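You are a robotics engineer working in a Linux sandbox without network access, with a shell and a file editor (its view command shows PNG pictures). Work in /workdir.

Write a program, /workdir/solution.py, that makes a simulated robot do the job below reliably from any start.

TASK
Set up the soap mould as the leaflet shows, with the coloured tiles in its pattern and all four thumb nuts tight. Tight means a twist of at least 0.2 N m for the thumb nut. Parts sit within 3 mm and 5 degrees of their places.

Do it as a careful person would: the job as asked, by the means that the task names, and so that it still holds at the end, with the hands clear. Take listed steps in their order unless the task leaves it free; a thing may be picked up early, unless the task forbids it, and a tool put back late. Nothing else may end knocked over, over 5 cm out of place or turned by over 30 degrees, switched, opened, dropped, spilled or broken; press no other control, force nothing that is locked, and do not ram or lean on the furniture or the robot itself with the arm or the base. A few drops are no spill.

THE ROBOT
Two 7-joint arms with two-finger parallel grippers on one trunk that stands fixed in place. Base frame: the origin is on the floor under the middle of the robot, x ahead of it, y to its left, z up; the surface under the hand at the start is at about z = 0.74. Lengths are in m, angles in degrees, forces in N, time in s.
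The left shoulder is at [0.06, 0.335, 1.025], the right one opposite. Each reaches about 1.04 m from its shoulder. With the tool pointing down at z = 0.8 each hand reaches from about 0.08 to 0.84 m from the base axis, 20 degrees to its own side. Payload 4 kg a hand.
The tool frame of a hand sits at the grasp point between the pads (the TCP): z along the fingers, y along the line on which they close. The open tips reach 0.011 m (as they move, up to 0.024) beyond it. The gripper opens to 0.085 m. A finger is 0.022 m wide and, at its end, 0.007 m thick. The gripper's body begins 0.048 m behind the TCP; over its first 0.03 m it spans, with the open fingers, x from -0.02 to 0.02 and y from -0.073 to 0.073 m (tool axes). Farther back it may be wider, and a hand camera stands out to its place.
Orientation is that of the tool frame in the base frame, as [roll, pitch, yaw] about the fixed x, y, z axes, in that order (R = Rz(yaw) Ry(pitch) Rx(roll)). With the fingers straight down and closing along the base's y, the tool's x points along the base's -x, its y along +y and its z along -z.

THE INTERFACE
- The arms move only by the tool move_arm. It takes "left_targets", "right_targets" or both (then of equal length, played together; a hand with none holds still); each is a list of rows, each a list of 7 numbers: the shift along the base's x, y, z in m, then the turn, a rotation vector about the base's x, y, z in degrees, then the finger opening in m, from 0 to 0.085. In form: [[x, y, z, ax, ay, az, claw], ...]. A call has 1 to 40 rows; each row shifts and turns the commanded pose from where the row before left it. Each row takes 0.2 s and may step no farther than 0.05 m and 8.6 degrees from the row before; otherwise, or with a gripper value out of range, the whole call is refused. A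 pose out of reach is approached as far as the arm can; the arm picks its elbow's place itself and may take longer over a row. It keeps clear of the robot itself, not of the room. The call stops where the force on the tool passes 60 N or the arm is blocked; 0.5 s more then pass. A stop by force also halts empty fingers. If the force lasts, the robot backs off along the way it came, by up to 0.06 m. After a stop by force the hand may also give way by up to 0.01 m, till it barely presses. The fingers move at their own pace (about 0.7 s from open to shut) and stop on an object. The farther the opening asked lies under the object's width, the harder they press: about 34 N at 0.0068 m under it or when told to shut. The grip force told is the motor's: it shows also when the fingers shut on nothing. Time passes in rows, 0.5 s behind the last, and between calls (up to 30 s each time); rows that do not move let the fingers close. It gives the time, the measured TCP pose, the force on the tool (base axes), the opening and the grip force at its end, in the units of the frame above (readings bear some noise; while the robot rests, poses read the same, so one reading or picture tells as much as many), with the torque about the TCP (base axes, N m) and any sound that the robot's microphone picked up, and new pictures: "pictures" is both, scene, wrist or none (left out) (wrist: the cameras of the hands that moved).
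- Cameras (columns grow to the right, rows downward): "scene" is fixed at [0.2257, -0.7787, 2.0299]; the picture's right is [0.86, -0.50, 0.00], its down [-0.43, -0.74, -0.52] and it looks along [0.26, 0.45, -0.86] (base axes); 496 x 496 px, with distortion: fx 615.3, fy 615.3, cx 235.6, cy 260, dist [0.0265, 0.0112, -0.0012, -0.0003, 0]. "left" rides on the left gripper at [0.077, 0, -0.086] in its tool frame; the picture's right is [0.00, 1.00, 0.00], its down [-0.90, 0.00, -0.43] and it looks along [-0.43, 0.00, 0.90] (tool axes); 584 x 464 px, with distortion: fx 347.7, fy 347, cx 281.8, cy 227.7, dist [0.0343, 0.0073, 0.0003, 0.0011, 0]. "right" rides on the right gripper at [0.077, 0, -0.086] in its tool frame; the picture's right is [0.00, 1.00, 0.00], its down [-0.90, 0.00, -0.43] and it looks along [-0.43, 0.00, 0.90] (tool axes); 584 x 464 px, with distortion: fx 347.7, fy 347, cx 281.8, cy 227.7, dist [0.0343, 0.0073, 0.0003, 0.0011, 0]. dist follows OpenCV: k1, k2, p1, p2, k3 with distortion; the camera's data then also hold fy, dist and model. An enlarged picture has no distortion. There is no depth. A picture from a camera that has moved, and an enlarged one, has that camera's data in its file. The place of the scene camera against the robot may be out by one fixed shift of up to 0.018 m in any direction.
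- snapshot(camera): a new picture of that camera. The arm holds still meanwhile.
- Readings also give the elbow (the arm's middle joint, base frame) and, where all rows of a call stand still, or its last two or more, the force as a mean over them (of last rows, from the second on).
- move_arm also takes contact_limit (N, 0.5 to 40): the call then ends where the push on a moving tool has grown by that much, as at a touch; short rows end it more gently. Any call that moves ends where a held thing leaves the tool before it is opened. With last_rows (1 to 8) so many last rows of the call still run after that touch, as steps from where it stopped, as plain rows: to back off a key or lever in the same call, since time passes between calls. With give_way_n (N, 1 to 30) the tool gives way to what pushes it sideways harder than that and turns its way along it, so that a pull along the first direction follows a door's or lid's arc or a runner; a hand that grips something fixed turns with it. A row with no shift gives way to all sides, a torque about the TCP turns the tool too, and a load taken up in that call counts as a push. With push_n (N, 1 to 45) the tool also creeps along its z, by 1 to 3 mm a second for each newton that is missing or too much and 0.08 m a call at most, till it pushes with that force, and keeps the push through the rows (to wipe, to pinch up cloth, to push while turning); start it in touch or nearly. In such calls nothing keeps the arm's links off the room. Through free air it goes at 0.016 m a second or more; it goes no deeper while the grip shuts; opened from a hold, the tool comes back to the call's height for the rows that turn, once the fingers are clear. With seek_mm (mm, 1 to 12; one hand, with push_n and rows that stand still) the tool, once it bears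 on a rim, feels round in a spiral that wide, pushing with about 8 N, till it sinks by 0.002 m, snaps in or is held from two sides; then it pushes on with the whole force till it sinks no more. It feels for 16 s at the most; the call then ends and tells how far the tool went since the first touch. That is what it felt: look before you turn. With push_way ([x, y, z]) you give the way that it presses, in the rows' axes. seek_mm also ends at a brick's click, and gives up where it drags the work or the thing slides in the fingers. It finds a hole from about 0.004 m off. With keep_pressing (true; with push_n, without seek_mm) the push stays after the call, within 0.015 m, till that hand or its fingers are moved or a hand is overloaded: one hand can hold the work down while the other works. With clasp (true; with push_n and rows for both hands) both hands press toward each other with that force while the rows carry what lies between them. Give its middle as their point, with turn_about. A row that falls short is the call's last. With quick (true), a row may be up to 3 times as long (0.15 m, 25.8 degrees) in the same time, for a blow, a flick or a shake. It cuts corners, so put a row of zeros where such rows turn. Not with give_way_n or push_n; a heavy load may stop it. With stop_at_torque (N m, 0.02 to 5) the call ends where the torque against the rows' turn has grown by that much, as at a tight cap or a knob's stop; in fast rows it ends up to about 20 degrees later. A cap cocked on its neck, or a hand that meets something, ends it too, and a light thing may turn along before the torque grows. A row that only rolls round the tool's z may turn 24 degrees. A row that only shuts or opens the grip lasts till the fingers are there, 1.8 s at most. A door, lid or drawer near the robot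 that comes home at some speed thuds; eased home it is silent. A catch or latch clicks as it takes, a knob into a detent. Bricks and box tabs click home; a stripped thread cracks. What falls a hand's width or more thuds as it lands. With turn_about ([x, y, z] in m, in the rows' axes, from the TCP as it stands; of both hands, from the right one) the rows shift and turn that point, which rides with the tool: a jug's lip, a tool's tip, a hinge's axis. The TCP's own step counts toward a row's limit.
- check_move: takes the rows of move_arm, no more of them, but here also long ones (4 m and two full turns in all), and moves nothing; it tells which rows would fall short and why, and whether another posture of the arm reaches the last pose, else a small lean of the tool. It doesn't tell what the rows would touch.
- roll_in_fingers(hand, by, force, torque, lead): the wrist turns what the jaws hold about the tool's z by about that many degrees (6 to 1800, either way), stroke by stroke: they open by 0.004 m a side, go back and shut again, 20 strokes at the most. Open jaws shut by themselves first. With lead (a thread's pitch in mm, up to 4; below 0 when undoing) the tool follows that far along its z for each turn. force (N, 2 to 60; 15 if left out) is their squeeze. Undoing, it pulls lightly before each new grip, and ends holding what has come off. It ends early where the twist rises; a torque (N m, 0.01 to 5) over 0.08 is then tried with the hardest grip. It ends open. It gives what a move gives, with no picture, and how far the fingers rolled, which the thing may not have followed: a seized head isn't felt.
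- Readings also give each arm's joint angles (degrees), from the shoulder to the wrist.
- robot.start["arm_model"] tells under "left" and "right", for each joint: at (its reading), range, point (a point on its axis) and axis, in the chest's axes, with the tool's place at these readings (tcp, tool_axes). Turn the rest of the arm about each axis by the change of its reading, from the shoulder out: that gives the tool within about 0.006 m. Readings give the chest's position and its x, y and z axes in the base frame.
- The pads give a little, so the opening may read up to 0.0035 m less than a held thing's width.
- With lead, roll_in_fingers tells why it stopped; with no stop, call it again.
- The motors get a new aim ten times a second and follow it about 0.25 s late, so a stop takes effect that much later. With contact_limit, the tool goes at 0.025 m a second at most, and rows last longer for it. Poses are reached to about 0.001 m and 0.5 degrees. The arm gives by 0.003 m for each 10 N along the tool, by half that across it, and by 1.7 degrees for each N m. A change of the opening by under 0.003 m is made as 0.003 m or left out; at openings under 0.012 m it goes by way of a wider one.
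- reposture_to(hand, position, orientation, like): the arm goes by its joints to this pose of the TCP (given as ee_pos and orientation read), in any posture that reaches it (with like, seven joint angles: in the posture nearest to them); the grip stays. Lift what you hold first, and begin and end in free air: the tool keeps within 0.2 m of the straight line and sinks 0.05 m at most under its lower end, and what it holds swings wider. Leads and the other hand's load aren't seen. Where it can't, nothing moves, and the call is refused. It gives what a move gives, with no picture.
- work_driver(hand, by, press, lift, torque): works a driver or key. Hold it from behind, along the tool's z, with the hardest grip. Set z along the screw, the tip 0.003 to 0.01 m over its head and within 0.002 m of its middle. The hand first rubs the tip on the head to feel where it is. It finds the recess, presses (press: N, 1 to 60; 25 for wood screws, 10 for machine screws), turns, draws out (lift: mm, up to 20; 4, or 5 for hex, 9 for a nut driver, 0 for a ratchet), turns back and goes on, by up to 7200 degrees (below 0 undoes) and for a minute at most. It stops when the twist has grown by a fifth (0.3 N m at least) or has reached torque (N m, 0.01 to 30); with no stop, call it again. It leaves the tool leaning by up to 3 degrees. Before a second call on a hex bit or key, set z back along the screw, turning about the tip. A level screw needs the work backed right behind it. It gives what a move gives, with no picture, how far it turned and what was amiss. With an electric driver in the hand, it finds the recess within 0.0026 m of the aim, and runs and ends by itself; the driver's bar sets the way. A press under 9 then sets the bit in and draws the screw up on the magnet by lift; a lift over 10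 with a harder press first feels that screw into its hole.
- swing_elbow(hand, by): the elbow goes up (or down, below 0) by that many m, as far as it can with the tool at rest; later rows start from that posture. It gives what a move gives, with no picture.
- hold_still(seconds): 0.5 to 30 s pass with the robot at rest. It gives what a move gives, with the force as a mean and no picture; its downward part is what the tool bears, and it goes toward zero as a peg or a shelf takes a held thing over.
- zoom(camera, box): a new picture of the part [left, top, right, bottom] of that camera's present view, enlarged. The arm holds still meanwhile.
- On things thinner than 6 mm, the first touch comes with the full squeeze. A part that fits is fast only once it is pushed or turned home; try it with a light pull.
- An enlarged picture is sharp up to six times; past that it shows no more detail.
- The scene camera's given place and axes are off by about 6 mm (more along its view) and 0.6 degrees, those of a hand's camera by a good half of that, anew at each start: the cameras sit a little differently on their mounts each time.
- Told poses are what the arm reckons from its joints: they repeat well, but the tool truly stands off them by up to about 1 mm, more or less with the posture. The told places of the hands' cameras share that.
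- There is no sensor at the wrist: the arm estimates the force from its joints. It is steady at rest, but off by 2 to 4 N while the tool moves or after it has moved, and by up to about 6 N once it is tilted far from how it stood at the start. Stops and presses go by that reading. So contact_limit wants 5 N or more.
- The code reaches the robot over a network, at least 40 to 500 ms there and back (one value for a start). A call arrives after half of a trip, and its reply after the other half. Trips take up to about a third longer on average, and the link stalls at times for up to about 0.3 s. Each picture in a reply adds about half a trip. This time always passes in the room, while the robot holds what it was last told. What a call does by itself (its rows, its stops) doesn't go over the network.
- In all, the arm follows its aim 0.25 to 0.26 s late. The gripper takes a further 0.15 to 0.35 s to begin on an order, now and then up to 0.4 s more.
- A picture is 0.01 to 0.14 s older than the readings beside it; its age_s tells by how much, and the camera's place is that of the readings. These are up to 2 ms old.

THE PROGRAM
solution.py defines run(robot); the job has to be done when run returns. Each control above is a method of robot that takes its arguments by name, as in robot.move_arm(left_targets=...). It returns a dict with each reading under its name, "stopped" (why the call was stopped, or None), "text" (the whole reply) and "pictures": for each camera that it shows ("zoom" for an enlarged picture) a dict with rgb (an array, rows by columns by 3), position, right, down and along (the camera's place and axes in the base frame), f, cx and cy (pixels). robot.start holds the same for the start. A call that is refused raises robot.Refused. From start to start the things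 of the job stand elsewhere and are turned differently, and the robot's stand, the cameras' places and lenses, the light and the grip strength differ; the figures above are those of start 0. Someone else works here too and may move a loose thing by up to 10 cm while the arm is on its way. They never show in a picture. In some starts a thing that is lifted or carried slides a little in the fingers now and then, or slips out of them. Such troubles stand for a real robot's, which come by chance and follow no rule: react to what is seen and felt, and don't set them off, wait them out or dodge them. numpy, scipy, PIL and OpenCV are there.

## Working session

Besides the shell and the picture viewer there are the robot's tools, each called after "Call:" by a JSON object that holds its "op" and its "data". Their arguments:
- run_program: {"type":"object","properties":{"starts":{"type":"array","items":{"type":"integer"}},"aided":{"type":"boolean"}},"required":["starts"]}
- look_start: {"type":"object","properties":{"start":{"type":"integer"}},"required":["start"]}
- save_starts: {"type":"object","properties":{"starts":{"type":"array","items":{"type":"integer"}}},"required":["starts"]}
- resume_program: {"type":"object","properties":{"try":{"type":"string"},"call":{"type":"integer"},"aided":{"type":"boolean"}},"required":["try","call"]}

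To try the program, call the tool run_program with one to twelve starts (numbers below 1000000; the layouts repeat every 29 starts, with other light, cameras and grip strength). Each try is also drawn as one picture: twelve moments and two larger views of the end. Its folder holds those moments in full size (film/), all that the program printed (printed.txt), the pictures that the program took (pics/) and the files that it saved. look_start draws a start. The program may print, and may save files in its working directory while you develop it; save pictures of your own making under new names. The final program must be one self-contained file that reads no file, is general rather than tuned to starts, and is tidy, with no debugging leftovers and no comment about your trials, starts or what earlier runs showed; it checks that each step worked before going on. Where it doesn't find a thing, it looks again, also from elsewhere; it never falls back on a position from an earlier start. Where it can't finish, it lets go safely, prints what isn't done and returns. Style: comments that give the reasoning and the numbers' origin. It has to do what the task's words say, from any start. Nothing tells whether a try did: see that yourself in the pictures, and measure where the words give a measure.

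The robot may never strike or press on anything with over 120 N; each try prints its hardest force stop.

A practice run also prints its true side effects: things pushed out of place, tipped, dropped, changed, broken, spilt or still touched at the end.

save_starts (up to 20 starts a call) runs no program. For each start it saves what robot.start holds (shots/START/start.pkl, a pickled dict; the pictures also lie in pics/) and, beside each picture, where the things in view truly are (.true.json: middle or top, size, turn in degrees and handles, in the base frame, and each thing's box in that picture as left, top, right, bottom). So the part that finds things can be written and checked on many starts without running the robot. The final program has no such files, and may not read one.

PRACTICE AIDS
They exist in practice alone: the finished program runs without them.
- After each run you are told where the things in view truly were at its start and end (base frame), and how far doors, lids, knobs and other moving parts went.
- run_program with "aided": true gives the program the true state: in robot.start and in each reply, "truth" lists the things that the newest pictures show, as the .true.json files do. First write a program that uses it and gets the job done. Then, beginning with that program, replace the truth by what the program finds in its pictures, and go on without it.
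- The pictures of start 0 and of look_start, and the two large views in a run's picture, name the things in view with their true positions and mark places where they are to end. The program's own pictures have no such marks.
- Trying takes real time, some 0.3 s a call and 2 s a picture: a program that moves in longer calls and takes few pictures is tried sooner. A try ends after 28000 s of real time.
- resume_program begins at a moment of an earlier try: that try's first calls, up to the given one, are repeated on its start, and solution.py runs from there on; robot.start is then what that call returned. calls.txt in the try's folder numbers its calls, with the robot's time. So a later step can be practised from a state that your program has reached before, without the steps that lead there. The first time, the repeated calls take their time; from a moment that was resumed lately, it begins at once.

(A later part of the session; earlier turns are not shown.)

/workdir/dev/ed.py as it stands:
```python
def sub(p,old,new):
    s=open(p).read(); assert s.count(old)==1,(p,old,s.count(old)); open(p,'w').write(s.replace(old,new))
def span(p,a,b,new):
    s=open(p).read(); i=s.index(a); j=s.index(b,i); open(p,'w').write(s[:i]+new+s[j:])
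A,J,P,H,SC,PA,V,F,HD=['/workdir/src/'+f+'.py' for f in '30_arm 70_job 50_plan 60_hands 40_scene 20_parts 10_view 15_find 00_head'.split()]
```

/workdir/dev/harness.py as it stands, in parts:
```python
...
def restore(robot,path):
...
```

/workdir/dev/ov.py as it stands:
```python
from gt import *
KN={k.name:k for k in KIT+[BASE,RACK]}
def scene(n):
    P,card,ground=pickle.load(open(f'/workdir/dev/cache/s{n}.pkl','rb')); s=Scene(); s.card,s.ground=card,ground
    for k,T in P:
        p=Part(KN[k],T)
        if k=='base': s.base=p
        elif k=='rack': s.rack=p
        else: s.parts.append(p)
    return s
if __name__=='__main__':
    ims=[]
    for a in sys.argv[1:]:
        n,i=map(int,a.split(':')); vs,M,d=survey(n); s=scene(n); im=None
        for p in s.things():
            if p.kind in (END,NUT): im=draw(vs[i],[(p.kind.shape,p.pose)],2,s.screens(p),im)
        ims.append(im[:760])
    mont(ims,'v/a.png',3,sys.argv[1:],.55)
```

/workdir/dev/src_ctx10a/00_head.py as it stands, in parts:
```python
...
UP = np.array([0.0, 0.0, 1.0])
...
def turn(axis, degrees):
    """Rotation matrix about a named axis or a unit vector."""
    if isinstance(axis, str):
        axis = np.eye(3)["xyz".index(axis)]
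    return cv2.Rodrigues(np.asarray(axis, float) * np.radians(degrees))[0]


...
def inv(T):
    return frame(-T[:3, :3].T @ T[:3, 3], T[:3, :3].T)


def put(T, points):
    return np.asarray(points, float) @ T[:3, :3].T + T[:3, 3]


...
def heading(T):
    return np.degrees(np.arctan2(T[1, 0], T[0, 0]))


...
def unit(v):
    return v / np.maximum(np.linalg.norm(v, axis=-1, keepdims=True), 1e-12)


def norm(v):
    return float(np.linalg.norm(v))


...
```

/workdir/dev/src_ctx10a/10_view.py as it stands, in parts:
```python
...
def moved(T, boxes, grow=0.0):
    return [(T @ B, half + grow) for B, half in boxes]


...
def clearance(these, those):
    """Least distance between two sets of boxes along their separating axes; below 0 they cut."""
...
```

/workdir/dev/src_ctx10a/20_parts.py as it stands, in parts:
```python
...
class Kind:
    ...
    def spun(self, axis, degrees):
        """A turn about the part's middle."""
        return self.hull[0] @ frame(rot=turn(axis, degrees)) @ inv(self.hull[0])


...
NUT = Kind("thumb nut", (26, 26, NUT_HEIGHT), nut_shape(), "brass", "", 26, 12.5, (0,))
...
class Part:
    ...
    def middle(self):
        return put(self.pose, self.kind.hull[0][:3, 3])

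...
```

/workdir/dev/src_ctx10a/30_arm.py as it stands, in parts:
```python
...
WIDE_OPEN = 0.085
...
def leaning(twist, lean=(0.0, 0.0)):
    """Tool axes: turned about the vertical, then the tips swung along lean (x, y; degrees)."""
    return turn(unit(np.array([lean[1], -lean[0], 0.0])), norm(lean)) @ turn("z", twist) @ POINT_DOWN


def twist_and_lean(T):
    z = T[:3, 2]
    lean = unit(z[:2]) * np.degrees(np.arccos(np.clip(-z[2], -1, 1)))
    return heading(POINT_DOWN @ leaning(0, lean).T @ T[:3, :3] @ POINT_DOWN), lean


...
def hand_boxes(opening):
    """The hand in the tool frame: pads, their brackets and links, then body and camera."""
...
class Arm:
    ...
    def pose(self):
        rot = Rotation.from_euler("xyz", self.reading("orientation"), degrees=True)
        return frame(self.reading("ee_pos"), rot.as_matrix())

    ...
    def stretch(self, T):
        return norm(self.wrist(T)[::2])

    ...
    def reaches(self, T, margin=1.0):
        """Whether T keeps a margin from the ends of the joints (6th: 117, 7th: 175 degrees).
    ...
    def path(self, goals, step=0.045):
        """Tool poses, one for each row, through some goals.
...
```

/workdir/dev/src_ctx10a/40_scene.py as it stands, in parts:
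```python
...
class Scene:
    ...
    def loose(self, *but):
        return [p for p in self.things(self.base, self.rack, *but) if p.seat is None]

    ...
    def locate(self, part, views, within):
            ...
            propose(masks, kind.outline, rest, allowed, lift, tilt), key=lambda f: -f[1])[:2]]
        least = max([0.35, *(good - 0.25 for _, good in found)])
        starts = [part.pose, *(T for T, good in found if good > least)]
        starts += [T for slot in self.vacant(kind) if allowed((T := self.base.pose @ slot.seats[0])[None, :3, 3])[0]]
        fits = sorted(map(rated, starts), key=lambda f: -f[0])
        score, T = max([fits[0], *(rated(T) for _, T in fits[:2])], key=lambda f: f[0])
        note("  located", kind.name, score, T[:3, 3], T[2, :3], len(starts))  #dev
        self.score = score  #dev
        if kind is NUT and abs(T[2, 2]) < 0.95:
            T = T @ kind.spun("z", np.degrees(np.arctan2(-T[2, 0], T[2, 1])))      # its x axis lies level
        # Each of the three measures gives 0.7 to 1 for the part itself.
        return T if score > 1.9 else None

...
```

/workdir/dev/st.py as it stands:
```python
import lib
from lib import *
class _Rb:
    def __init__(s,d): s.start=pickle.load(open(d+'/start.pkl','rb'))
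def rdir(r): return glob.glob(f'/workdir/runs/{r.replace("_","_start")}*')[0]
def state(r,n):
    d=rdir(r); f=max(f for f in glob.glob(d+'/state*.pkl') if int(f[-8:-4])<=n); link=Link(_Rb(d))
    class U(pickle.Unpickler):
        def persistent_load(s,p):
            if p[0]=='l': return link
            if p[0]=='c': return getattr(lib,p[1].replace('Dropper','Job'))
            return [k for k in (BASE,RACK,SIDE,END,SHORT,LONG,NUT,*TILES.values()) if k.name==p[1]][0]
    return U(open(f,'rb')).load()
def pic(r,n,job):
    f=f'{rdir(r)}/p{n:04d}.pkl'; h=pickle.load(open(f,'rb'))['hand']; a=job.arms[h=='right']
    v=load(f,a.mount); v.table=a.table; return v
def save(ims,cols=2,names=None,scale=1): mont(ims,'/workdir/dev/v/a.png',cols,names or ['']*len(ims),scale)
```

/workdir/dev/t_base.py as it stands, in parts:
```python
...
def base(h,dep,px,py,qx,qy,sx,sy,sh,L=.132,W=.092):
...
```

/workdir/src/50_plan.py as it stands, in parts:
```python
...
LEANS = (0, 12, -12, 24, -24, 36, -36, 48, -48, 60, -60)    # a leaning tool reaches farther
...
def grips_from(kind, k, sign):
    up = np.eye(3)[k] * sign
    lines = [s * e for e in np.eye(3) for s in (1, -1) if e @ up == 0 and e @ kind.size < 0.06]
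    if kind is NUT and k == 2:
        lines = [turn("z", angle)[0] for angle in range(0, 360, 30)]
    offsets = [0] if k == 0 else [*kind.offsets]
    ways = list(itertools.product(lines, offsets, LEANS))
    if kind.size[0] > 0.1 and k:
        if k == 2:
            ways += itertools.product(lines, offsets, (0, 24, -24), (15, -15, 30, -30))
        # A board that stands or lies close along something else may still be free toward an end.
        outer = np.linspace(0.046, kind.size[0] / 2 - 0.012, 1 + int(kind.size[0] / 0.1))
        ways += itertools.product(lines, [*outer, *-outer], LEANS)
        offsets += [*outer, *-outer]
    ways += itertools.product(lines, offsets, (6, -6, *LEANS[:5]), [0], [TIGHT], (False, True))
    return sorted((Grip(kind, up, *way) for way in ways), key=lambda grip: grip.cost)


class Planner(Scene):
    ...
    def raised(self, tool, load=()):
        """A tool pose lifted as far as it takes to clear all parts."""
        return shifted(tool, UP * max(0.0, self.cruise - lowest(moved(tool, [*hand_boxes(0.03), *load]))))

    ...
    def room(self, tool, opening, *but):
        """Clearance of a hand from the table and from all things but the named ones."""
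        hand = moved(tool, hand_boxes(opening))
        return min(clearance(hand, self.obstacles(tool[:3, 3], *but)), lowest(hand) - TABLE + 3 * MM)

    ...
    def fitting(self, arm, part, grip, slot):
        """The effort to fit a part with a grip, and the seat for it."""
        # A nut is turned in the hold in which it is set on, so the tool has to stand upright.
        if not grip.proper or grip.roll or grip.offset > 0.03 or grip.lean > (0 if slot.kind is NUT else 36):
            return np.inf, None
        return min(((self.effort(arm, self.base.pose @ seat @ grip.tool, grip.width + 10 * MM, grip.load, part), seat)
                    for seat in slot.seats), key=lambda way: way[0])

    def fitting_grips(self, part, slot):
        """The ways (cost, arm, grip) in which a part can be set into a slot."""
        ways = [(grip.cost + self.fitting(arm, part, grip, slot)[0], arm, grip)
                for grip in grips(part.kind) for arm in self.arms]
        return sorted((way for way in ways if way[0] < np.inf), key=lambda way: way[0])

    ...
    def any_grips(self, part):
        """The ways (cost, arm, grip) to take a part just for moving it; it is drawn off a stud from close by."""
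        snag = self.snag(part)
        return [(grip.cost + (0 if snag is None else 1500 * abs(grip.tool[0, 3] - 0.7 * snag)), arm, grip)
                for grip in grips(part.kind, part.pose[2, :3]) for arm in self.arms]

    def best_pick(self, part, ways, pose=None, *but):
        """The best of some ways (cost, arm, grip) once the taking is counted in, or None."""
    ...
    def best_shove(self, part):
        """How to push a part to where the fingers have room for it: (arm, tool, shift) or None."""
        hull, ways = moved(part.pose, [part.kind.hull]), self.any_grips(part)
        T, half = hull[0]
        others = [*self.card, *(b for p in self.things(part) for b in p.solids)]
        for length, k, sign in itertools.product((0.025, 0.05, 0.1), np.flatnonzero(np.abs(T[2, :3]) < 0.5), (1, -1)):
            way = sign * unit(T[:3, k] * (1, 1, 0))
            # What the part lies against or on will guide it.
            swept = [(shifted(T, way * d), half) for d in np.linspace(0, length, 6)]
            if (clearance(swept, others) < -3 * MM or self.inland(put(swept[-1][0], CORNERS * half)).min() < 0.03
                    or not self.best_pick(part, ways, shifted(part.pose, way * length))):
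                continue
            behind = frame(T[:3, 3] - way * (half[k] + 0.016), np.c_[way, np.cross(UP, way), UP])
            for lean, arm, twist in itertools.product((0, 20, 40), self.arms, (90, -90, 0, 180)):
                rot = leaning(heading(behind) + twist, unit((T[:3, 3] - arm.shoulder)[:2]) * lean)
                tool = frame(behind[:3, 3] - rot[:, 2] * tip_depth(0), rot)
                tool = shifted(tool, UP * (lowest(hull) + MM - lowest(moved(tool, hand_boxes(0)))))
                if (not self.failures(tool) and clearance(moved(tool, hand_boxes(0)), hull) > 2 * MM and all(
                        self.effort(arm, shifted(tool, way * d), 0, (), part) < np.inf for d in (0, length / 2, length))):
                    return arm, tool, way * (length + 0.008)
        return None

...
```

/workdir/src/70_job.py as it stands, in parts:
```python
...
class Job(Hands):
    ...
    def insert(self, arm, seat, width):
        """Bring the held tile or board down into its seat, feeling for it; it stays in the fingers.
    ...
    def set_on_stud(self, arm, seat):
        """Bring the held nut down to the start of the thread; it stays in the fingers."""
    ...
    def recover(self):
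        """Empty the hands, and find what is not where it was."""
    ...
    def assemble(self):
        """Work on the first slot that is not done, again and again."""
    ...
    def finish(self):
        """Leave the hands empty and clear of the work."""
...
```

```bash
cd /workdir/dev && cat dry.py && cat > t_133.py <<'EOF'
from st import *
job=state('030_133',606)
nut=[p for p in job.loose()][0]
print(nut,nut.state,put(inv(job.base.pose),nut.middle)*1e3,nut.pose[2,:3],nut.middle)
job.misses=[]
for a in job.arms: a.aim=a.home
import time;t=time.time()
b=job.best_pick(nut,job.any_grips(nut)); print(b and (b[0],b[1].hand,b[2].lean,b[2].opening),time.time()-t)
s=job.best_shove(nut); print(s and (s[0].hand,s[2]),time.time()-t)
EOF
OMP_NUM_THREADS=1 python t_133.py
```

```text
import lib
from ov import *
import time
class Rb:
    start=pickle.load(open('/workdir/shots/0/start.pkl','rb'))
def fake_pose(a): return a.aim
class Dry(Job):
    def travel(s,arm,goal,claw=None,alone=True):
        if alone and not np.allclose(s.other(arm).aim,s.other(arm).home): s.travel(s.other(arm),s.other(arm).home,alone=False)
        r=s.route(arm,goal); P=arm.path(r); bad=sum(not arm.reaches(T,.3) for T in P); hard=sum(not arm.reaches(T,0) for T in P)
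        c=clearance(arm.swept(r),s.card)
        if bad or c<.006: s.log.append(f'<{bad}/{hard}/{len(P)},{c*1e3:.0f}>')
        s.rows+=len(P); arm.aim=goal
    def pick(s,arm,part,grip):
        s.travel(arm,s.raised(part.pose@grip.take)); arm.aim=part.pose@grip.take
        s.log.append(f'{part.kind.name[:2]}{arm.hand[0].upper()}{grip.lean or ""}{"t"*bool(grip.opening-grip.width<.01)}{"o"*bool(grip.offset>.03)}{"" if grip.proper else "*"}{"r"*bool(grip.roll)}{"s"*bool(grip.cost-grip.lean-400*grip.offset-4*grip.roll>49.9 and (grip.up[2]<.5 or grip.cost-grip.lean-400*grip.offset>79))}'); arm.part,arm.way,arm.held=part,grip,inv(grip.tool); part.state='held'
    def set_down(s,arm,pose):
        s.log[-1]+=f'>({pose[0,3]:.2f},{pose[1,3]:.2f})'; s.travel(arm,s.raised(pose@inv(arm.held),arm.load)); arm.part.pose=pose; arm.part.state='known'; arm.part=None
    def hand_over(s,giver):
        t=s.other(giver); pose,grip=s.meeting(giver.part.kind,giver,giver.way); s.log[-1]+='~'
        s.travel(giver,pose@inv(giver.held)); s.travel(t,pose@grip.tool,alone=False)
        t.part,t.way,t.held=giver.part,grip,inv(grip.tool); giver.part=None; return t
    def insert(s,arm,seat,w=0): s.travel(arm,s.raised(s.base.pose@seat@inv(arm.held),arm.load)); arm.part=None
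    set_on_stud=insert
    def let_go(s,*a): pass
    def lift(s,*a): pass
    def shove(s,part,arm,tool,shift): s.log.append('SHOVE'); part.pose=shifted(part.pose,shift)
    def confirm(s,*a): return True
    def sits(s,*a): return True
    def look_from(s,arm,T): s.travel(arm,T); return arm.look()
    def tighten(s,slot): slot.done=True
    def inspect(s,p):
        v=s.circle(p.middle,.26); p.state='known'
        if len(v)<3: s.log.append('NOVIEW')
    def find_again(s,p): raise Trouble('missing')
    def slide_base(s):
        pull=s.best_slide()
        if pull is None: raise Trouble('noslide')
        shift,tools,swept,in_way=pull
        if in_way: return s.relay(in_way[0],(),swept)
        s.log.append(f'SLIDE{shift[0]*100:.0f},{shift[1]*100:.0f}'); s.set_base(shifted(s.base.pose,shift))
class V: pass
def _look(a): v=V(); v.eye=(a.aim@LENS)[:3,3]; return v
Arm.look=_look
Arm.wound_now=property(lambda a:a.wound(a.aim))
def make(n):
    j=Dry(Rb); sc=scene(n); j.__dict__.update(sc.__dict__); j.log=[]; j.rows=0
    for a in j.arms: a.aim=a.home
    j.slots=slots([dict(y='yellow',b='blue',g='green',p='pink')[c] for c in 'ybgppgby']); return j
def play(j):
    for slot in j.slots:
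        try:
            for _ in range(8):
                j.advance(slot)
                if slot.done: break
            else: j.log.append('LOOP')
        except Trouble as t: j.log.append(f'!!{t}')
if __name__=='__main__':
    for n in map(int,sys.argv[1:]):
        j=make(n); t=time.time(); play(j); print(n,f'{time.time()-t:.0f}s',j.rows,*j.log,flush=True)
thumb nut known [ -98.32316196 -109.93971192    7.5       ] [-0.  0. -1.] [ 0.73002351 -0.07861863  0.7475    ]
None 0.21478009223937988
None 0.5026028156280518
```

```bash
cd /workdir/dev && cat >> t_133.py <<'EOF'
print(heading(job.base.pose),job.base.pose[:3,3])
for c,a,g in job.any_grips(nut):
    T=nut.pose@g.take
    if g.lean in(0,6,12) and a.hand=='right' and g.opening<.035 and g.cost<40:
        o=job.raised(T,g.load)
        print(g.lean,round(twist_and_lean(T)[0]),np.round(twist_and_lean(T)[1]),a.reaches(T),a.reaches(o),round(a.stretch(T),3),round(a.stretch(o),3),round(job.room(T,g.opening,nut)*1e3,1),round(clearance(moved(o,hand_boxes(g.opening)),job.card)*1e3))
EOF
OMP_NUM_THREADS=1 python t_133.py | awk 'NR<5 || $0 ~ /True/' | head -50
```

```text
thumb nut known [ -98.32316196 -109.93971192    7.5       ] [-0.  0. -1.] [ 0.73002351 -0.07861863  0.7475    ]
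None 0.22395920753479004
None 0.5138404369354248
87.95663688169995 [0.6236595 0.023562  0.74     ]
0 -129 [0. 0.] True False 0.719 0.732 -12.7 137
0 -99 [0. 0.] True False 0.719 0.732 -16.1 132
0 -69 [0. 0.] True False 0.719 0.732 -17.6 133
0 -39 [0. 0.] True False 0.719 0.732 -14.6 147
0 81 [0. 0.] True False 0.719 0.732 -16.1 132
0 111 [0. 0.] True False 0.719 0.732 -17.6 133
0 141 [0. 0.] True False 0.719 0.732 -14.6 125
0 171 [0. 0.] True False 0.719 0.732 1.4 118
0 -159 [0. 0.] True False 0.719 0.732 -3.7 119
6 -129 [4. 5.] True True 0.691 0.704 -13.9 140
6 -99 [1. 6.] True True 0.703 0.716 -16.7 134
6 -69 [-2.  6.] True False 0.72 0.733 -17.6 132
6 -69 [ 2. -6.] True False 0.72 0.732 -17.6 136
6 -39 [ 5. -4.] True True 0.703 0.716 -18.8 147
6 81 [1. 6.] True True 0.703 0.716 -16.7 134
6 111 [ 2. -6.] True False 0.72 0.732 -17.6 136
6 111 [-2.  6.] True False 0.72 0.733 -17.6 132
6 141 [ 5. -4.] True True 0.703 0.716 -18.8 137
6 171 [ 6. -1.] True True 0.69 0.704 -3.9 131
6 -159 [6. 2.] True True 0.686 0.699 -7.2 132
12 -129 [7. 9.] True True 0.663 0.676 -16.2 143
12 -99 [ 2. 12.] True True 0.689 0.701 -17.1 134
12 -69 [  4. -11.] True False 0.721 0.733 -17.6 138
12 -39 [ 9. -7.] True True 0.688 0.7 -19.8 147
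12 -9 [12. -2.] True False 0.662 0.675 -9.4 155
12 51 [7. 9.] True True 0.663 0.676 -16.2 143
12 81 [ 2. 12.] True True 0.689 0.701 -17.1 134
12 111 [  4. -11.] True False 0.721 0.733 -17.6 138
12 141 [ 9. -7.] True True 0.688 0.7 -19.8 147
12 171 [12. -2.] True True 0.662 0.675 -9.4 145
12 -159 [11.  4.] True True 0.653 0.666 -10.7 145
```

```bash
cd /workdir/dev && cat > /tmp/e2.py <<'EOF'
import sys; sys.path.insert(0,'/workdir/dev')
from ed import *
sub(SC,'''        if kind is NUT and abs(T[2, 2]) < 0.95:
            T = T @ kind.spun("z", np.degrees(np.arctan2(-T[2, 0], T[2, 1])))      # its x axis lies level
''','''        if kind is NUT:
            # It has no heading of its own: its x axis is set level and, if it lies flat, along the base.
            x, y, _ = (np.cross(UP, T[:3, 2]) if abs(T[2, 2]) < 0.95 else self.base.pose[:3, 0]) @ T[:3, :3]
            T = T @ kind.spun("z", np.degrees(np.arctan2(y, x)))
''')
sub(P,'''            for lean, arm, twist in itertools.product((0, 20, 40), self.arms, (90, -90, 0, 180)):
                rot = leaning(heading(behind) + twist, unit((T[:3, 3] - arm.shoulder)[:2]) * lean)
''','''            leans = [(0, 0), *(turn("z", a)[:2, :2] @ way[:2] * lean for lean in (10, 20, 40) for a in range(0, 360, 45))]
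            for lean, arm, twist in itertools.product(leans, self.arms, (90, -90, 0, 180)):
                rot = leaning(heading(behind) + twist, lean)
''')
EOF
python /tmp/e2.py; cat > t_133.py <<'EOF'
from st import *
job=state('030_133',606)
nut=[p for p in job.loose()][0]
T=nut.pose; x,y,_=job.base.pose[:3,0]@T[:3,:3]; nut.pose=T@NUT.spun('z',np.degrees(np.arctan2(y,x)))
print(nut,nut.state,put(inv(job.base.pose),nut.middle)*1e3,nut.pose[:3,0],nut.middle)
job.misses=[]
for a in job.arms: a.aim=a.home
import time;t=time.time()
b=job.best_pick(nut,job.any_grips(nut)); print(b and (b[0],b[1].hand,b[2].lean,b[2].opening),time.time()-t)
s=job.best_shove(nut); print(s and (s[0].hand,s[2],twist_and_lean(s[1])),time.time()-t)
EOF
OMP_NUM_THREADS=1 python t_133.py
```

```text
thumb nut known [ -98.32316196 -109.93971192    7.5       ] [0.03565585 0.99936413 0.        ] [ 0.73002351 -0.07861863  0.7475    ]
None 0.22446417808532715
('right', array([0.00385083, 0.10793133, 0.        ]), (np.float64(177.95663688169998), array([ 0.7131171 , 19.98728256]))) 1.3794832229614258
```

```bash
cd /workdir/dev && python - <<'EOF'
from ed import *
sub(P,'(6, -6, *LEANS[:5])','LEANS[:5]')
EOF
cat > main9.py <<'EOF'


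def run(robot):
    late = robot.start["time_s"] > 1000
    job = restore(robot, "/workdir/runs/030_start133/state%04d.pkl" % (606 if late else 379))
    for arm in job.arms:
        arm.aim, arm.claw, arm.part = arm.pose, min(arm.opening, WIDE_OPEN), None
    job.misses = []
    for slot in job.slots:
        slot.steps = slot.troubles = 1
    todo = [s for s in job.slots if not s.done]
    if late:
        job.loose()[0].state = "moved"
    else:
        arm = job.arms[1]
        part = min(job.loose(), key=lambda p: norm(p.middle[:2] - (0.48, -0.32)))
        _, _, grip = job.best_pick(part, job.fitting_grips(part, todo[0]))
        arm.part, arm.way, arm.held, arm.claw, part.state = part, grip, inv(grip.tool), 0.0, "held"
        try:
            job.set_on_stud(arm, job.fitting(arm, part, grip, todo[0])[1])
        except Trouble as trouble:
            print(trouble)
        job.recover()
        print([(str(p), p.state, p.middle.round(3), p.pose[2, :3].round(2)) for p in job.loose()])
        return job.finish()
    try:
        job.assemble()
    except Trouble as trouble:
        print(f"Given up: {trouble}.")
    finally:
        job.finish()
EOF
./mk dev/main9.py; ./lg 030_133 604 607 120
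```

```text
604 t=1668.4 snapshot {camera: left} -> [0.6979, 0.1297, 0.8811] [179.9, 0.4, -68.3] F[-1.8, 0.1, -0.7] w0.0404 g0.1 
605 t=1671.2 {left: 9} -> [0.6228, 0.1404, 0.9401] [-151.4, -9.2, -92.5] F[-1.6, -2.1, -1.0] w0.0853 g0.0 
606 t=1671.2 snapshot {camera: left} -> [0.6228, 0.1404, 0.9401] [-151.4, -9.2, -92.5] F[-1.6, -2.1, -1.0] w0.0853 g0.0 
   # base [0.44, -1.38, 0.2, 0.0, 0.0, 0.13] 0.9406 2340
   # seated thumb nut [-0.23, -0.17, -1.01, 0.0, 0.0, 0.0] 1.0 148
   # checkpoint 606
   # TROUBLE no hand can bring the thumb nut to where it is needed
607 t=1680.5 {left: 15} -> [0.4499, 0.6005, 1.0003] [-179.7, 0.3, -60.1] F[0.3, -0.5, -0.1] w0.0853 g0.0 
```

Call:
{"op": "resume_program", "data": {"try": "030_start133", "call": 387}}

```text
start 133: the program ran to its end; ended at 824 s after 25 calls; force stops 0; side effects: none; picture: runs/031_start133/film.png
truly, at the start (base frame, m): soap mould base middle [0.623, 0.023, 0.772], turned 87.0 degrees; mould tile middle [0.755, -0.291, 0.749], turned 26.0 degrees; mould tile middle [0.737, -0.158, 0.749], turned -89.0 degrees; mould tile middle [0.637, -0.514, 0.749], turned -141.0 degrees; mould tile middle [0.784, 0.119, 0.749], turned -141.0 degrees; mould tile middle [0.599, -0.368, 0.749], turned -161.0 degrees; mould tile middle [0.467, 0.128, 0.749], turned 39.0 degrees; mould tile middle [0.5, -0.447, 0.749], turned -44.0 degrees; mould tile middle [0.848, -0.375, 0.749], turned 111.0 degrees; grooved side middle [0.544, 0.448, 0.76], turned 94.0 degrees; grooved side middle [0.455, 0.336, 0.76], turned 81.0 degrees; end board middle [0.815, 0.448, 0.745], turned -87.0 degrees; end board middle [0.734, 0.488, 0.76], turned 83.0 degrees; short divider middle [0.757, 0.308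, 0.768], turned 4.0 degrees; short divider middle [0.76, 0.266, 0.768], turned 4.0 degrees; short divider middle [0.763, 0.224, 0.768], turned 4.0 degrees
truly, at the end (base frame, m): soap mould base middle [0.623, 0.022, 0.772], turned 87.0 degrees; mould tile middle [0.656, 0.044, 0.761], turned -92.0 degrees; mould tile middle [0.653, -0.002, 0.761], turned -92.0 degrees; mould tile middle [0.651, -0.048, 0.761], turned -93.0 degrees; mould tile middle [0.595, 0.093, 0.761], turned -92.0 degrees; mould tile middle [0.593, 0.047, 0.761], turned 88.0 degrees; mould tile middle [0.591, 0.001, 0.761], turned -92.0 degrees; mould tile middle [0.657, 0.09, 0.761], turned 88.0 degrees; grooved side middle [0.694, 0.019, 0.775], turned -93.0 degrees; grooved side middle [0.553, 0.025, 0.775], turned 87.0 degrees; end board middle [0.628, 0.118, 0.775], turned 87.0 degrees; end board middle [0.62, -0.073, 0.775], turned 87.0 degrees; short divider middle [0.621, -0.024, 0.775], turned -3.0 degrees; short divider middle [0.623, 0.022, 0.775], turned -3.0 degrees; short divider middle [0.625, 0.068, 0.775], turned -3.0 degrees; long divider middle [0.623, 0.022, 0.775], turned -93.0 degrees
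the nut has tipped in the fingers
[('thumb nut', 'seen', array([ 0.53 , -0.359,  0.747]), array([0., 0., 1.])), ('thumb nut', 'known', array([ 0.482, -0.161,  0.747]), array([-0., -0.,  1.])), ('thumb nut', 'seen', array([ 0.7  , -0.224,  0.747]), array([0., 0., 1.])), ('thumb nut', 'seen', array([ 0.59 , -0.253,  0.747]), array([0., 0., 1.]))]
```

Call:
{"op": "resume_program", "data": {"try": "030_start133", "call": 606}}

```text
start 133: the program ran to its end; ended at 1898 s after 96 calls; force stops 1, the hardest at 78 N; side effects: none; picture: runs/032_start133/film.png
truly, at the start (base frame, m): soap mould base middle [0.623, 0.023, 0.772], turned 87.0 degrees; mould tile middle [0.755, -0.291, 0.749], turned 26.0 degrees; mould tile middle [0.737, -0.158, 0.749], turned -89.0 degrees; mould tile middle [0.637, -0.514, 0.749], turned -141.0 degrees; mould tile middle [0.784, 0.119, 0.749], turned -141.0 degrees; mould tile middle [0.599, -0.368, 0.749], turned -161.0 degrees; mould tile middle [0.467, 0.128, 0.749], turned 39.0 degrees; mould tile middle [0.5, -0.447, 0.749], turned -44.0 degrees; mould tile middle [0.848, -0.375, 0.749], turned 111.0 degrees; grooved side middle [0.544, 0.448, 0.76], turned 94.0 degrees; grooved side middle [0.455, 0.336, 0.76], turned 81.0 degrees; end board middle [0.815, 0.448, 0.745], turned -87.0 degrees; end board middle [0.734, 0.488, 0.76], turned 83.0 degrees; short divider middle [0.757, 0.308, 0.768], turned 4.0 degrees; short divider middle [0.76, 0.266, 0.768], turned 4.0 degrees; short divider middle [0.763, 0.224, 0.768], turned 4.0 degrees
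truly, at the end (base frame, m): soap mould base middle [0.622, 0.026, 0.772], turned 86.0 degrees; mould tile middle [0.587, -0.041, 0.761], turned 86.0 degrees; mould tile middle [0.655, 0.047, 0.761], turned -94.0 degrees; mould tile middle [0.652, 0.001, 0.761], turned -94.0 degrees; mould tile middle [0.648, -0.045, 0.761], turned -93.0 degrees; mould tile middle [0.596, 0.097, 0.761], turned -93.0 degrees; mould tile middle [0.592, 0.051, 0.761], turned 86.0 degrees; mould tile middle [0.589, 0.005, 0.761], turned -94.0 degrees; mould tile middle [0.658, 0.093, 0.761], turned 86.0 degrees; grooved side middle [0.692, 0.021, 0.775], turned -94.0 degrees; grooved side middle [0.552, 0.032, 0.775], turned 86.0 degrees; end board middle [0.629, 0.121, 0.775], turned 86.0 degrees; end board middle [0.616, -0.069, 0.775], turned 86.0 degrees; short divider middle [0.62, -0.02, 0.775], turned -4.0 degrees; short divider middle [0.623, 0.026, 0.775], turned -4.0 degrees; short divider middle [0.625, 0.072, 0.775], turned -4.0 degrees
thumb nut at (110, 72) mm on the base: the thumb nut could not be gripped: the fingers met something
```

```bash
cd /workdir/dev; ./lg 032_133 1 60 175 | grep -v flips | cut -c1-175 | head -90
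```

```text
1 t=1524.1 {left: 4} -> [0.6399, 0.1455, 1.0592] [157.6, 22.0, 113.2] F[-1.2, -0.9, 1.6] w0.0853 g0.0  
2 t=1531.2 reposture_to {hand: left, position: [0.45, 0.6, 1.0], orientation: [180.0, 0.0, -60.00000000000002], like: [-34.209268922133134, 24.276827955944825, 0.0, 84.0617066
3 t=1534.7 {right: 14} -> [0.6647, -0.159, 0.9959] [-166.0, 5.0, -89.0] F[-0.9, 2.2, -0.5] w0.0853 g0.1 
4 t=1536.5 swing_elbow {hand: right, by: 0.3} -> [0.6648, -0.1593, 0.996] [-166.0, 5.0, -89.0] F[-1.1, 2.1, -0.6] w0.0853 g0.0  {right hand out of reach, approached as far as 
   # elbow [23.0, 35.6, 15.2, 68.4, -12.3, 62.6, -97.1] [15.62, 35.54, 0.0, 67.71, -1.35, 61.95, -104.75]
5 t=1536.5 snapshot {camera: right} -> [0.6648, -0.1593, 0.996] [-166.0, 5.0, -89.0] F[-1.1, 2.1, -0.6] w0.0853 g0.0  
6 t=1540.8 {right: 17} -> [0.7122, -0.0769, 1.015] [177.8, -14.9, 30.2] F[-0.2, 1.9, 1.8] w0.0853 g0.1 
7 t=1540.8 snapshot {camera: right} -> [0.7122, -0.0769, 1.015] [177.8, -14.9, 30.2] F[-0.2, 1.9, 1.8] w0.0853 g0.1  
8 t=1545.4 {right: 18} -> [0.6169, -0.0747, 0.9911] [168.2, 9.7, 149.0] F[1.3, 1.6, 0.4] w0.0853 g0.2 
9 t=1547.1 swing_elbow {hand: right, by: 0.3} -> [0.617, -0.0746, 0.9914] [168.2, 9.7, 148.9] F[0.3, 1.5, -1.0] w0.0853 g0.0  {right hand out of reach, approached as far as th
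   # elbow [18.6, 33.9, -11.7, 72.5, 9.8, 59.3, 118.5] [25.83, 33.37, 0.0, 72.54, 1.78, 58.94, 123.36]
10 t=1547.1 snapshot {camera: right} -> [0.617, -0.0746, 0.9914] [168.2, 9.7, 148.9] F[0.3, 1.5, -1.0] w0.0853 g0.0  
   #   located thumb nut 2.79 [0.7, -0.22, 0.74] [0.0, 0.0, 1.0] 16
11 t=1553.2 {right: 7} -> [0.6529, -0.2195, 0.8986] [165.9, 4.8, 119.5] F[0.6, 0.6, -0.2] w0.0853 g0.1 
12 t=1553.2 snapshot {camera: right} -> [0.6529, -0.2195, 0.8986] [165.9, 4.8, 119.5] F[0.6, 0.6, -0.2] w0.0853 g0.1  
13 t=1558.0 {right: 18} -> [0.6743, -0.2304, 0.9029] [-177.5, -14.5, -0.4] F[0.7, 3.3, -0.8] w0.0853 g0.1 
14 t=1559.3 swing_elbow {hand: right, by: 0.3} -> [0.6743, -0.2305, 0.903] [-177.5, -14.6, -0.3] F[-0.7, 3.2, 0.4] w0.0853 g0.1  {right hand out of reach, approached as far as
   # elbow [19.7, 39.8, 18.8, 79.5, -17.1, 48.5, 3.3] [9.68, 39.32, 0.0, 78.8, 0.05, 47.07, -9.69]
15 t=1559.3 snapshot {camera: right} -> [0.6743, -0.2305, 0.903] [-177.5, -14.6, -0.3] F[-0.7, 3.2, 0.4] w0.0853 g0.1  
16 t=1563.8 {right: 18} -> [0.6526, -0.2434, 0.8966] [-168.1, 9.6, -118.9] F[0.3, 2.4, -2.0] w0.0853 g0.0 
17 t=1565.7 swing_elbow {hand: right, by: 0.3} -> [0.6528, -0.2435, 0.8968] [-168.1, 9.6, -118.9] F[-0.8, 3.0, 1.2] w0.0853 g0.1  {right hand out of reach, approached as far a
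   # elbow [20.8, 37.5, 21.3, 85.9, -20.0, 44.7, -112.6] [8.67, 36.74, 0.0, 85.27, -0.3, 42.75, -128.38]
18 t=1565.7 snapshot {camera: right} -> [0.6528, -0.2435, 0.8968] [-168.1, 9.6, -118.9] F[-0.8, 3.0, 1.2] w0.0853 g0.1  
   #   located thumb nut 2.88 [0.7, -0.22, 0.74] [-0.0, -0.0, 1.0] 13
   # inspect thumb nut [-0.05, -0.09, 0.0, -0.0, -0.0, -0.0]
   # ===== pick thumb nut right 0 True 0.026
19 t=1574.2 {right: 23} -> [0.7, -0.2238, 0.8581] [179.8, -0.1, 27.9] F[0.7, 0.2, -0.4] w0.04 g0.0 
20 t=1574.2 snapshot {camera: right} -> [0.7, -0.2238, 0.8581] [179.8, -0.1, 27.9] F[0.7, 0.2, -0.4] w0.04 g0.0  
   # sight [0.09, -0.06, 0.0, 0.0, 0.0, 0.0] [0.96]
21 t=1576.0 {right: 4} -> [0.6998, -0.2244, 0.8018] [179.8, -0.1, 27.9] F[0.8, 1.4, 0.6] w0.04 g0.0 
22 t=1578.5 {right: 1, contact_limit: 10} -> [0.7004, -0.2247, 0.7725] [179.9, -0.1, 27.9] F[-0.2, 1.4, 1.2] w0.04 g0.3 stopped in row 1 (right hand): the force on the tool ch
23 t=1579.4 {right: 1} -> [0.7006, -0.2246, 0.7725] [179.8, -0.1, 27.9] F[0.1, 1.7, 0.5] w0.04 g0.1 
24 t=1580.4 {right: 2} -> [0.7, -0.2244, 0.8326] [-179.8, -0.1, 27.9] F[2.4, 1.1, -0.5] w0.04 g0.0  
   # TROUBLE the thumb nut could not be gripped: the fingers met something
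25 t=1581.3 {right: 1} -> [0.7006, -0.2245, 0.8576] [-179.8, 0.0, 27.9] F[-1.2, -0.5, 1.0] w0.04 g0.0  
26 t=1585.2 {right: 16} -> [0.6035, -0.1879, 0.9953] [165.7, 5.3, 119.3] F[-0.4, 2.1, -0.6] w0.0853 g0.1 
27 t=1587.1 swing_elbow {hand: right, by: 0.3} -> [0.6035, -0.1878, 0.9953] [165.7, 5.3, 119.2] F[2.0, 4.5, 0.1] w0.0853 g0.0  {right hand out of reach, approached as far as t
   # elbow [8.0, 26.9, -11.5, 83.6, 8.9, 55.2, 98.1] [16.15, 26.37, 0.0, 83.71, 2.2, 54.81, 102.68]
28 t=1587.1 snapshot {camera: right} -> [0.6035, -0.1878, 0.9953] [165.7, 5.3, 119.2] F[2.0, 4.5, 0.1] w0.0853 g0.0  
29 t=1591.7 {right: 18} -> [0.6853, -0.2359, 1.0142] [-177.2, -14.9, 0.0] F[0.4, 3.1, 1.2] w0.0853 g0.0 
30 t=1591.7 snapshot {camera: right} -> [0.6853, -0.2359, 1.0142] [-177.2, -14.9, 0.0] F[0.4, 3.1, 1.2] w0.0853 g0.0  
31 t=1596.2 {right: 18} -> [0.6047, -0.2851, 0.992] [-168.6, 9.6, -119.4] F[0.7, 4.0, 0.0] w0.0853 g0.0 
32 t=1598.2 swing_elbow {hand: right, by: 0.3} -> [0.605, -0.2853, 0.9924] [-168.6, 9.6, -119.3] F[-0.4, 3.2, -2.0] w0.0853 g0.3  {right hand out of reach, approached as far a
   # elbow [12.5, 24.7, 13.2, 87.4, -9.6, 54.1, -116.8] [4.35, 24.69, 0.0, 86.89, -1.89, 53.65, -123.69]
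33 t=1598.2 snapshot {camera: right} -> [0.605, -0.2853, 0.9924] [-168.6, 9.6, -119.3] F[-0.4, 3.2, -2.0] w0.0853 g0.3  
   #   located thumb nut 2.89 [0.59, -0.25, 0.74] [-0.0, 0.0, 1.0] 14
34 t=1603.3 {right: 5} -> [0.5422, -0.2708, 0.8975] [-168.2, 9.5, -118.8] F[1.3, 2.9, 0.3] w0.0853 g0.0 
35 t=1603.3 snapshot {camera: right} -> [0.5422, -0.2708, 0.8975] [-168.2, 9.5, -118.8] F[1.3, 2.9, 0.3] w0.0853 g0.0  
36 t=1607.7 {right: 17} -> [0.563, -0.2587, 0.903] [-177.5, -15.3, -0.6] F[-0.1, 0.2, 0.4] w0.0853 g0.0 
37 t=1607.7 snapshot {camera: right} -> [0.563, -0.2587, 0.903] [-177.5, -15.3, -0.6] F[-0.1, 0.2, 0.4] w0.0853 g0.0  
38 t=1612.2 {right: 18} -> [0.5417, -0.2472, 0.8983] [165.7, 5.8, 119.4] F[1.6, 2.9, -1.3] w0.0853 g0.0 
39 t=1613.9 swing_elbow {hand: right, by: 0.3} -> [0.5417, -0.2469, 0.8979] [165.7, 5.8, 119.4] F[0.1, 2.1, -0.2] w0.0853 g0.1  {right hand out of reach, approached as far as 
   # elbow [-9.4, 27.3, -27.0, 107.0, 24.1, 34.9, 88.5] [10.89, 24.53, 0.0, 107.72, 1.55, 32.37, 108.04]
40 t=1613.9 snapshot {camera: right} -> [0.5417, -0.2469, 0.8979] [165.7, 5.8, 119.4] F[0.1, 2.1, -0.2] w0.0853 g0.1  
   #   located thumb nut 2.88 [0.59, -0.25, 0.74] [0.0, 0.0, 1.0] 7
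   # inspect thumb nut [0.12, 0.16, 0.0, 0.0, 0.0, 0.0]
   # ===== pick thumb nut right 0 True 0.026
41 t=1619.9 {right: 16} -> [0.5904, -0.2528, 0.8587] [-179.9, -0.1, 28.0] F[0.1, 1.7, -2.4] w0.0408 g0.0 
42 t=1619.9 snapshot {camera: right} -> [0.5904, -0.2528, 0.8587] [-179.9, -0.1, 28.0] F[0.1, 1.7, -2.4] w0.0408 g0.0  
   # sight [-0.19, -0.19, 0.0, 0.0, 0.0, 0.0] [0.96]
43 t=1621.7 {right: 4} -> [0.5894, -0.252, 0.802] [-179.9, -0.1, 28.0] F[2.8, 1.5, 0.6] w0.0408 g0.0 
44 t=1623.8 {right: 1, contact_limit: 10} -> [0.5888, -0.2533, 0.7662] [-179.9, -0.1, 28.0] F[2.6, 1.0, 1.7] w0.0408 g0.0  
45 t=1625.2 {right: 1} -> [0.5886, -0.2535, 0.7661] [-179.9, -0.1, 28.0] F[2.4, 1.0, 1.8] w0.0252 g41.4 
   # grip 0.0252 [-1.14, 0.25, 0.31, 0.1, 0.1, -0.04]
46 t=1626.5 {right: 3} -> [0.5898, -0.2533, 0.7866] [-179.9, -0.2, 28.0] F[2.0, -0.5, -2.8] w0.0252 g41.9  
47 t=1630.4 {right: 16} -> [0.5535, 0.1358, 0.8609] [-179.9, 0.0, 27.9] F[0.7, 1.9, 0.8] w0.0252 g42.0 
48 t=1630.4 snapshot {camera: right} -> [0.5535, 0.1358, 0.8609] [-179.9, 0.0, 27.9] F[0.7, 1.9, 0.8] w0.0252 g42.0  
   # tipped 0.5111
   # in hand [0.0, 0.0, 0.33, 0.0, 0.0, 0.0] 1.0
   # in hand [-0.11, 0.27, -0.0, 0.0, 0.0, 0.0] 1.0
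   # base [2.68, 1.3, 1.0, 0.0, 0.0, -1.83] 0.9036 851
49 t=1632.0 {right: 2} -> [0.557, 0.1405, 0.8444] [180.0, 0.2, 26.1] F[1.8, 2.1, -0.1] w0.0252 g41.6  
50 t=1635.5 {right: 14, contact_limit: 7} -> [0.5565, 0.1407, 0.8271] [180.0, 0.2, 26.2] F[0.3, 0.9, 5.1] w0.0252 g41.9  
51 t=1635.5 snapshot {camera: right} -> [0.5565, 0.1407, 0.8271] [180.0, 0.2, 26.2] F[0.3, 0.9, 5.1] w0.0252 g41.9  
   # in hand [0.0, -0.0, 0.12, 0.0, 0.0, 0.0] 1.0
   # nut at 6.42 [-0.19, -0.3, -6.42, -0.0, -0.2, -0.07]
52 t=1637.5 {right: 1} -> [0.5565, 0.1407, 0.8271] [180.0, 0.2, 26.1] F[1.8, 2.1, 1.2] w0.036 g0.0 
53 t=1638.8 {right: 3} -> [0.5565, 0.1401, 0.8844] [-179.9, 0.1, 26.1] F[0.7, -1.0, -0.5] w0.036 g0.2  
   # ===== tighten left
54 t=1644.5 {right: 24} -> [0.4501, -0.5992, 1.0005] [179.5, -0.1, 60.1] F[3.2, 0.1, 1.9] w0.036 g0.0 
55 t=1647.9 {left: 14} -> [0.5578, 0.1408, 0.8583] [180.0, 0.0, -33.8] F[-1.7, 0.3, -1.5] w0.04 g0.0 
56 t=1647.9 snapshot {camera: left} -> [0.5578, 0.1408, 0.8583] [180.0, 0.0, -33.8] F[-1.7, 0.3, -1.5] w0.04 g0.0  
   # base [1.55, 0.66, -0.79, 0.0, 0.0, 0.01] 0.9215 675
57 t=1649.7 {left: 3} -> [0.5563, 0.1426, 0.8563] [180.0, 0.0, -33.8] F[-0.3, -1.0, 0.6] w0.04 g0.1 
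58 t=1651.8 {left: 1, contact_limit: 10} -> [0.5567, 0.1427, 0.8204] [180.0, 0.0, -33.8] F[0.8, 0.3, 1.2] w0.04 g0.0  
59 t=1653.2 {left: 1} -> [0.5567, 0.1427, 0.8209] [180.0, 0.0, -33.8] F[0.3, -0.2, 1.9] w0.0248 g42.0 
   # grip 0.0248 [-0.34, -0.01, 0.21, -0.0, 0.0, -0.06]
60 t=1654.5 {left: 1} -> [0.5567, 0.1427, 0.8209] [180.0, 0.0, -33.8] F[0.1, 0.1, 1.3] w0.04 g0.1 
```

```bash
cd /workdir/runs && ls 032_start133 | head -20 | tr '\n' ' '; wc -l 032_start133/calls.txt 030_start133/calls.txt; grep -n -i "stop" 032_start133/calls.txt | cut -c1-200 | head; sed -n '604,608p' 030_start133/calls.txt | cut -c1-200; grep -c "passed 60\|force passed\|over 60" 032_start133/calls.log; grep "stopped" 032_start133/calls.log | sed 's/.*stopped in/stopped in/' | cut -c1-120 | sort | uniq -c
```

```text
calls.log calls.txt film film.png p0005.pkl p0007.pkl p0010.pkl p0012.pkl p0015.pkl p0018.pkl p0020.pkl p0028.pkl p0030.pkl p0033.pkl p0035.pkl p0037.pkl p0040.pkl p0042.pkl p0048.pkl p0051.pkl   702 032_start133/calls.txt
  740 030_start133/calls.txt
 1442 total
604 1668.6 s snapshot
605 1671.2 s move_arm
606 1671.4 s snapshot
607 1680.5 s move_arm
608 1684.4 s move_arm
0
      1 stopped in row 1 (right hand)': "the force on the tool changed by as much as was asked; the commanded pose now lies on t
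      1 stopped in row 5 (left hand)': 'the torque grew by the amount asked; the commanded pose is now the measured one'}
      1 stopped in row 7 (left hand)': 'the torque grew by the amount asked; the commanded pose is now the measured one'}
      1 stopped in row 8 (left hand)': 'the torque grew by the amount asked; the commanded pose is now the measured one'}
      3 stopped in row 9 (left hand)': 'the torque grew by the amount asked; the commanded pose is now the measured one'}
```

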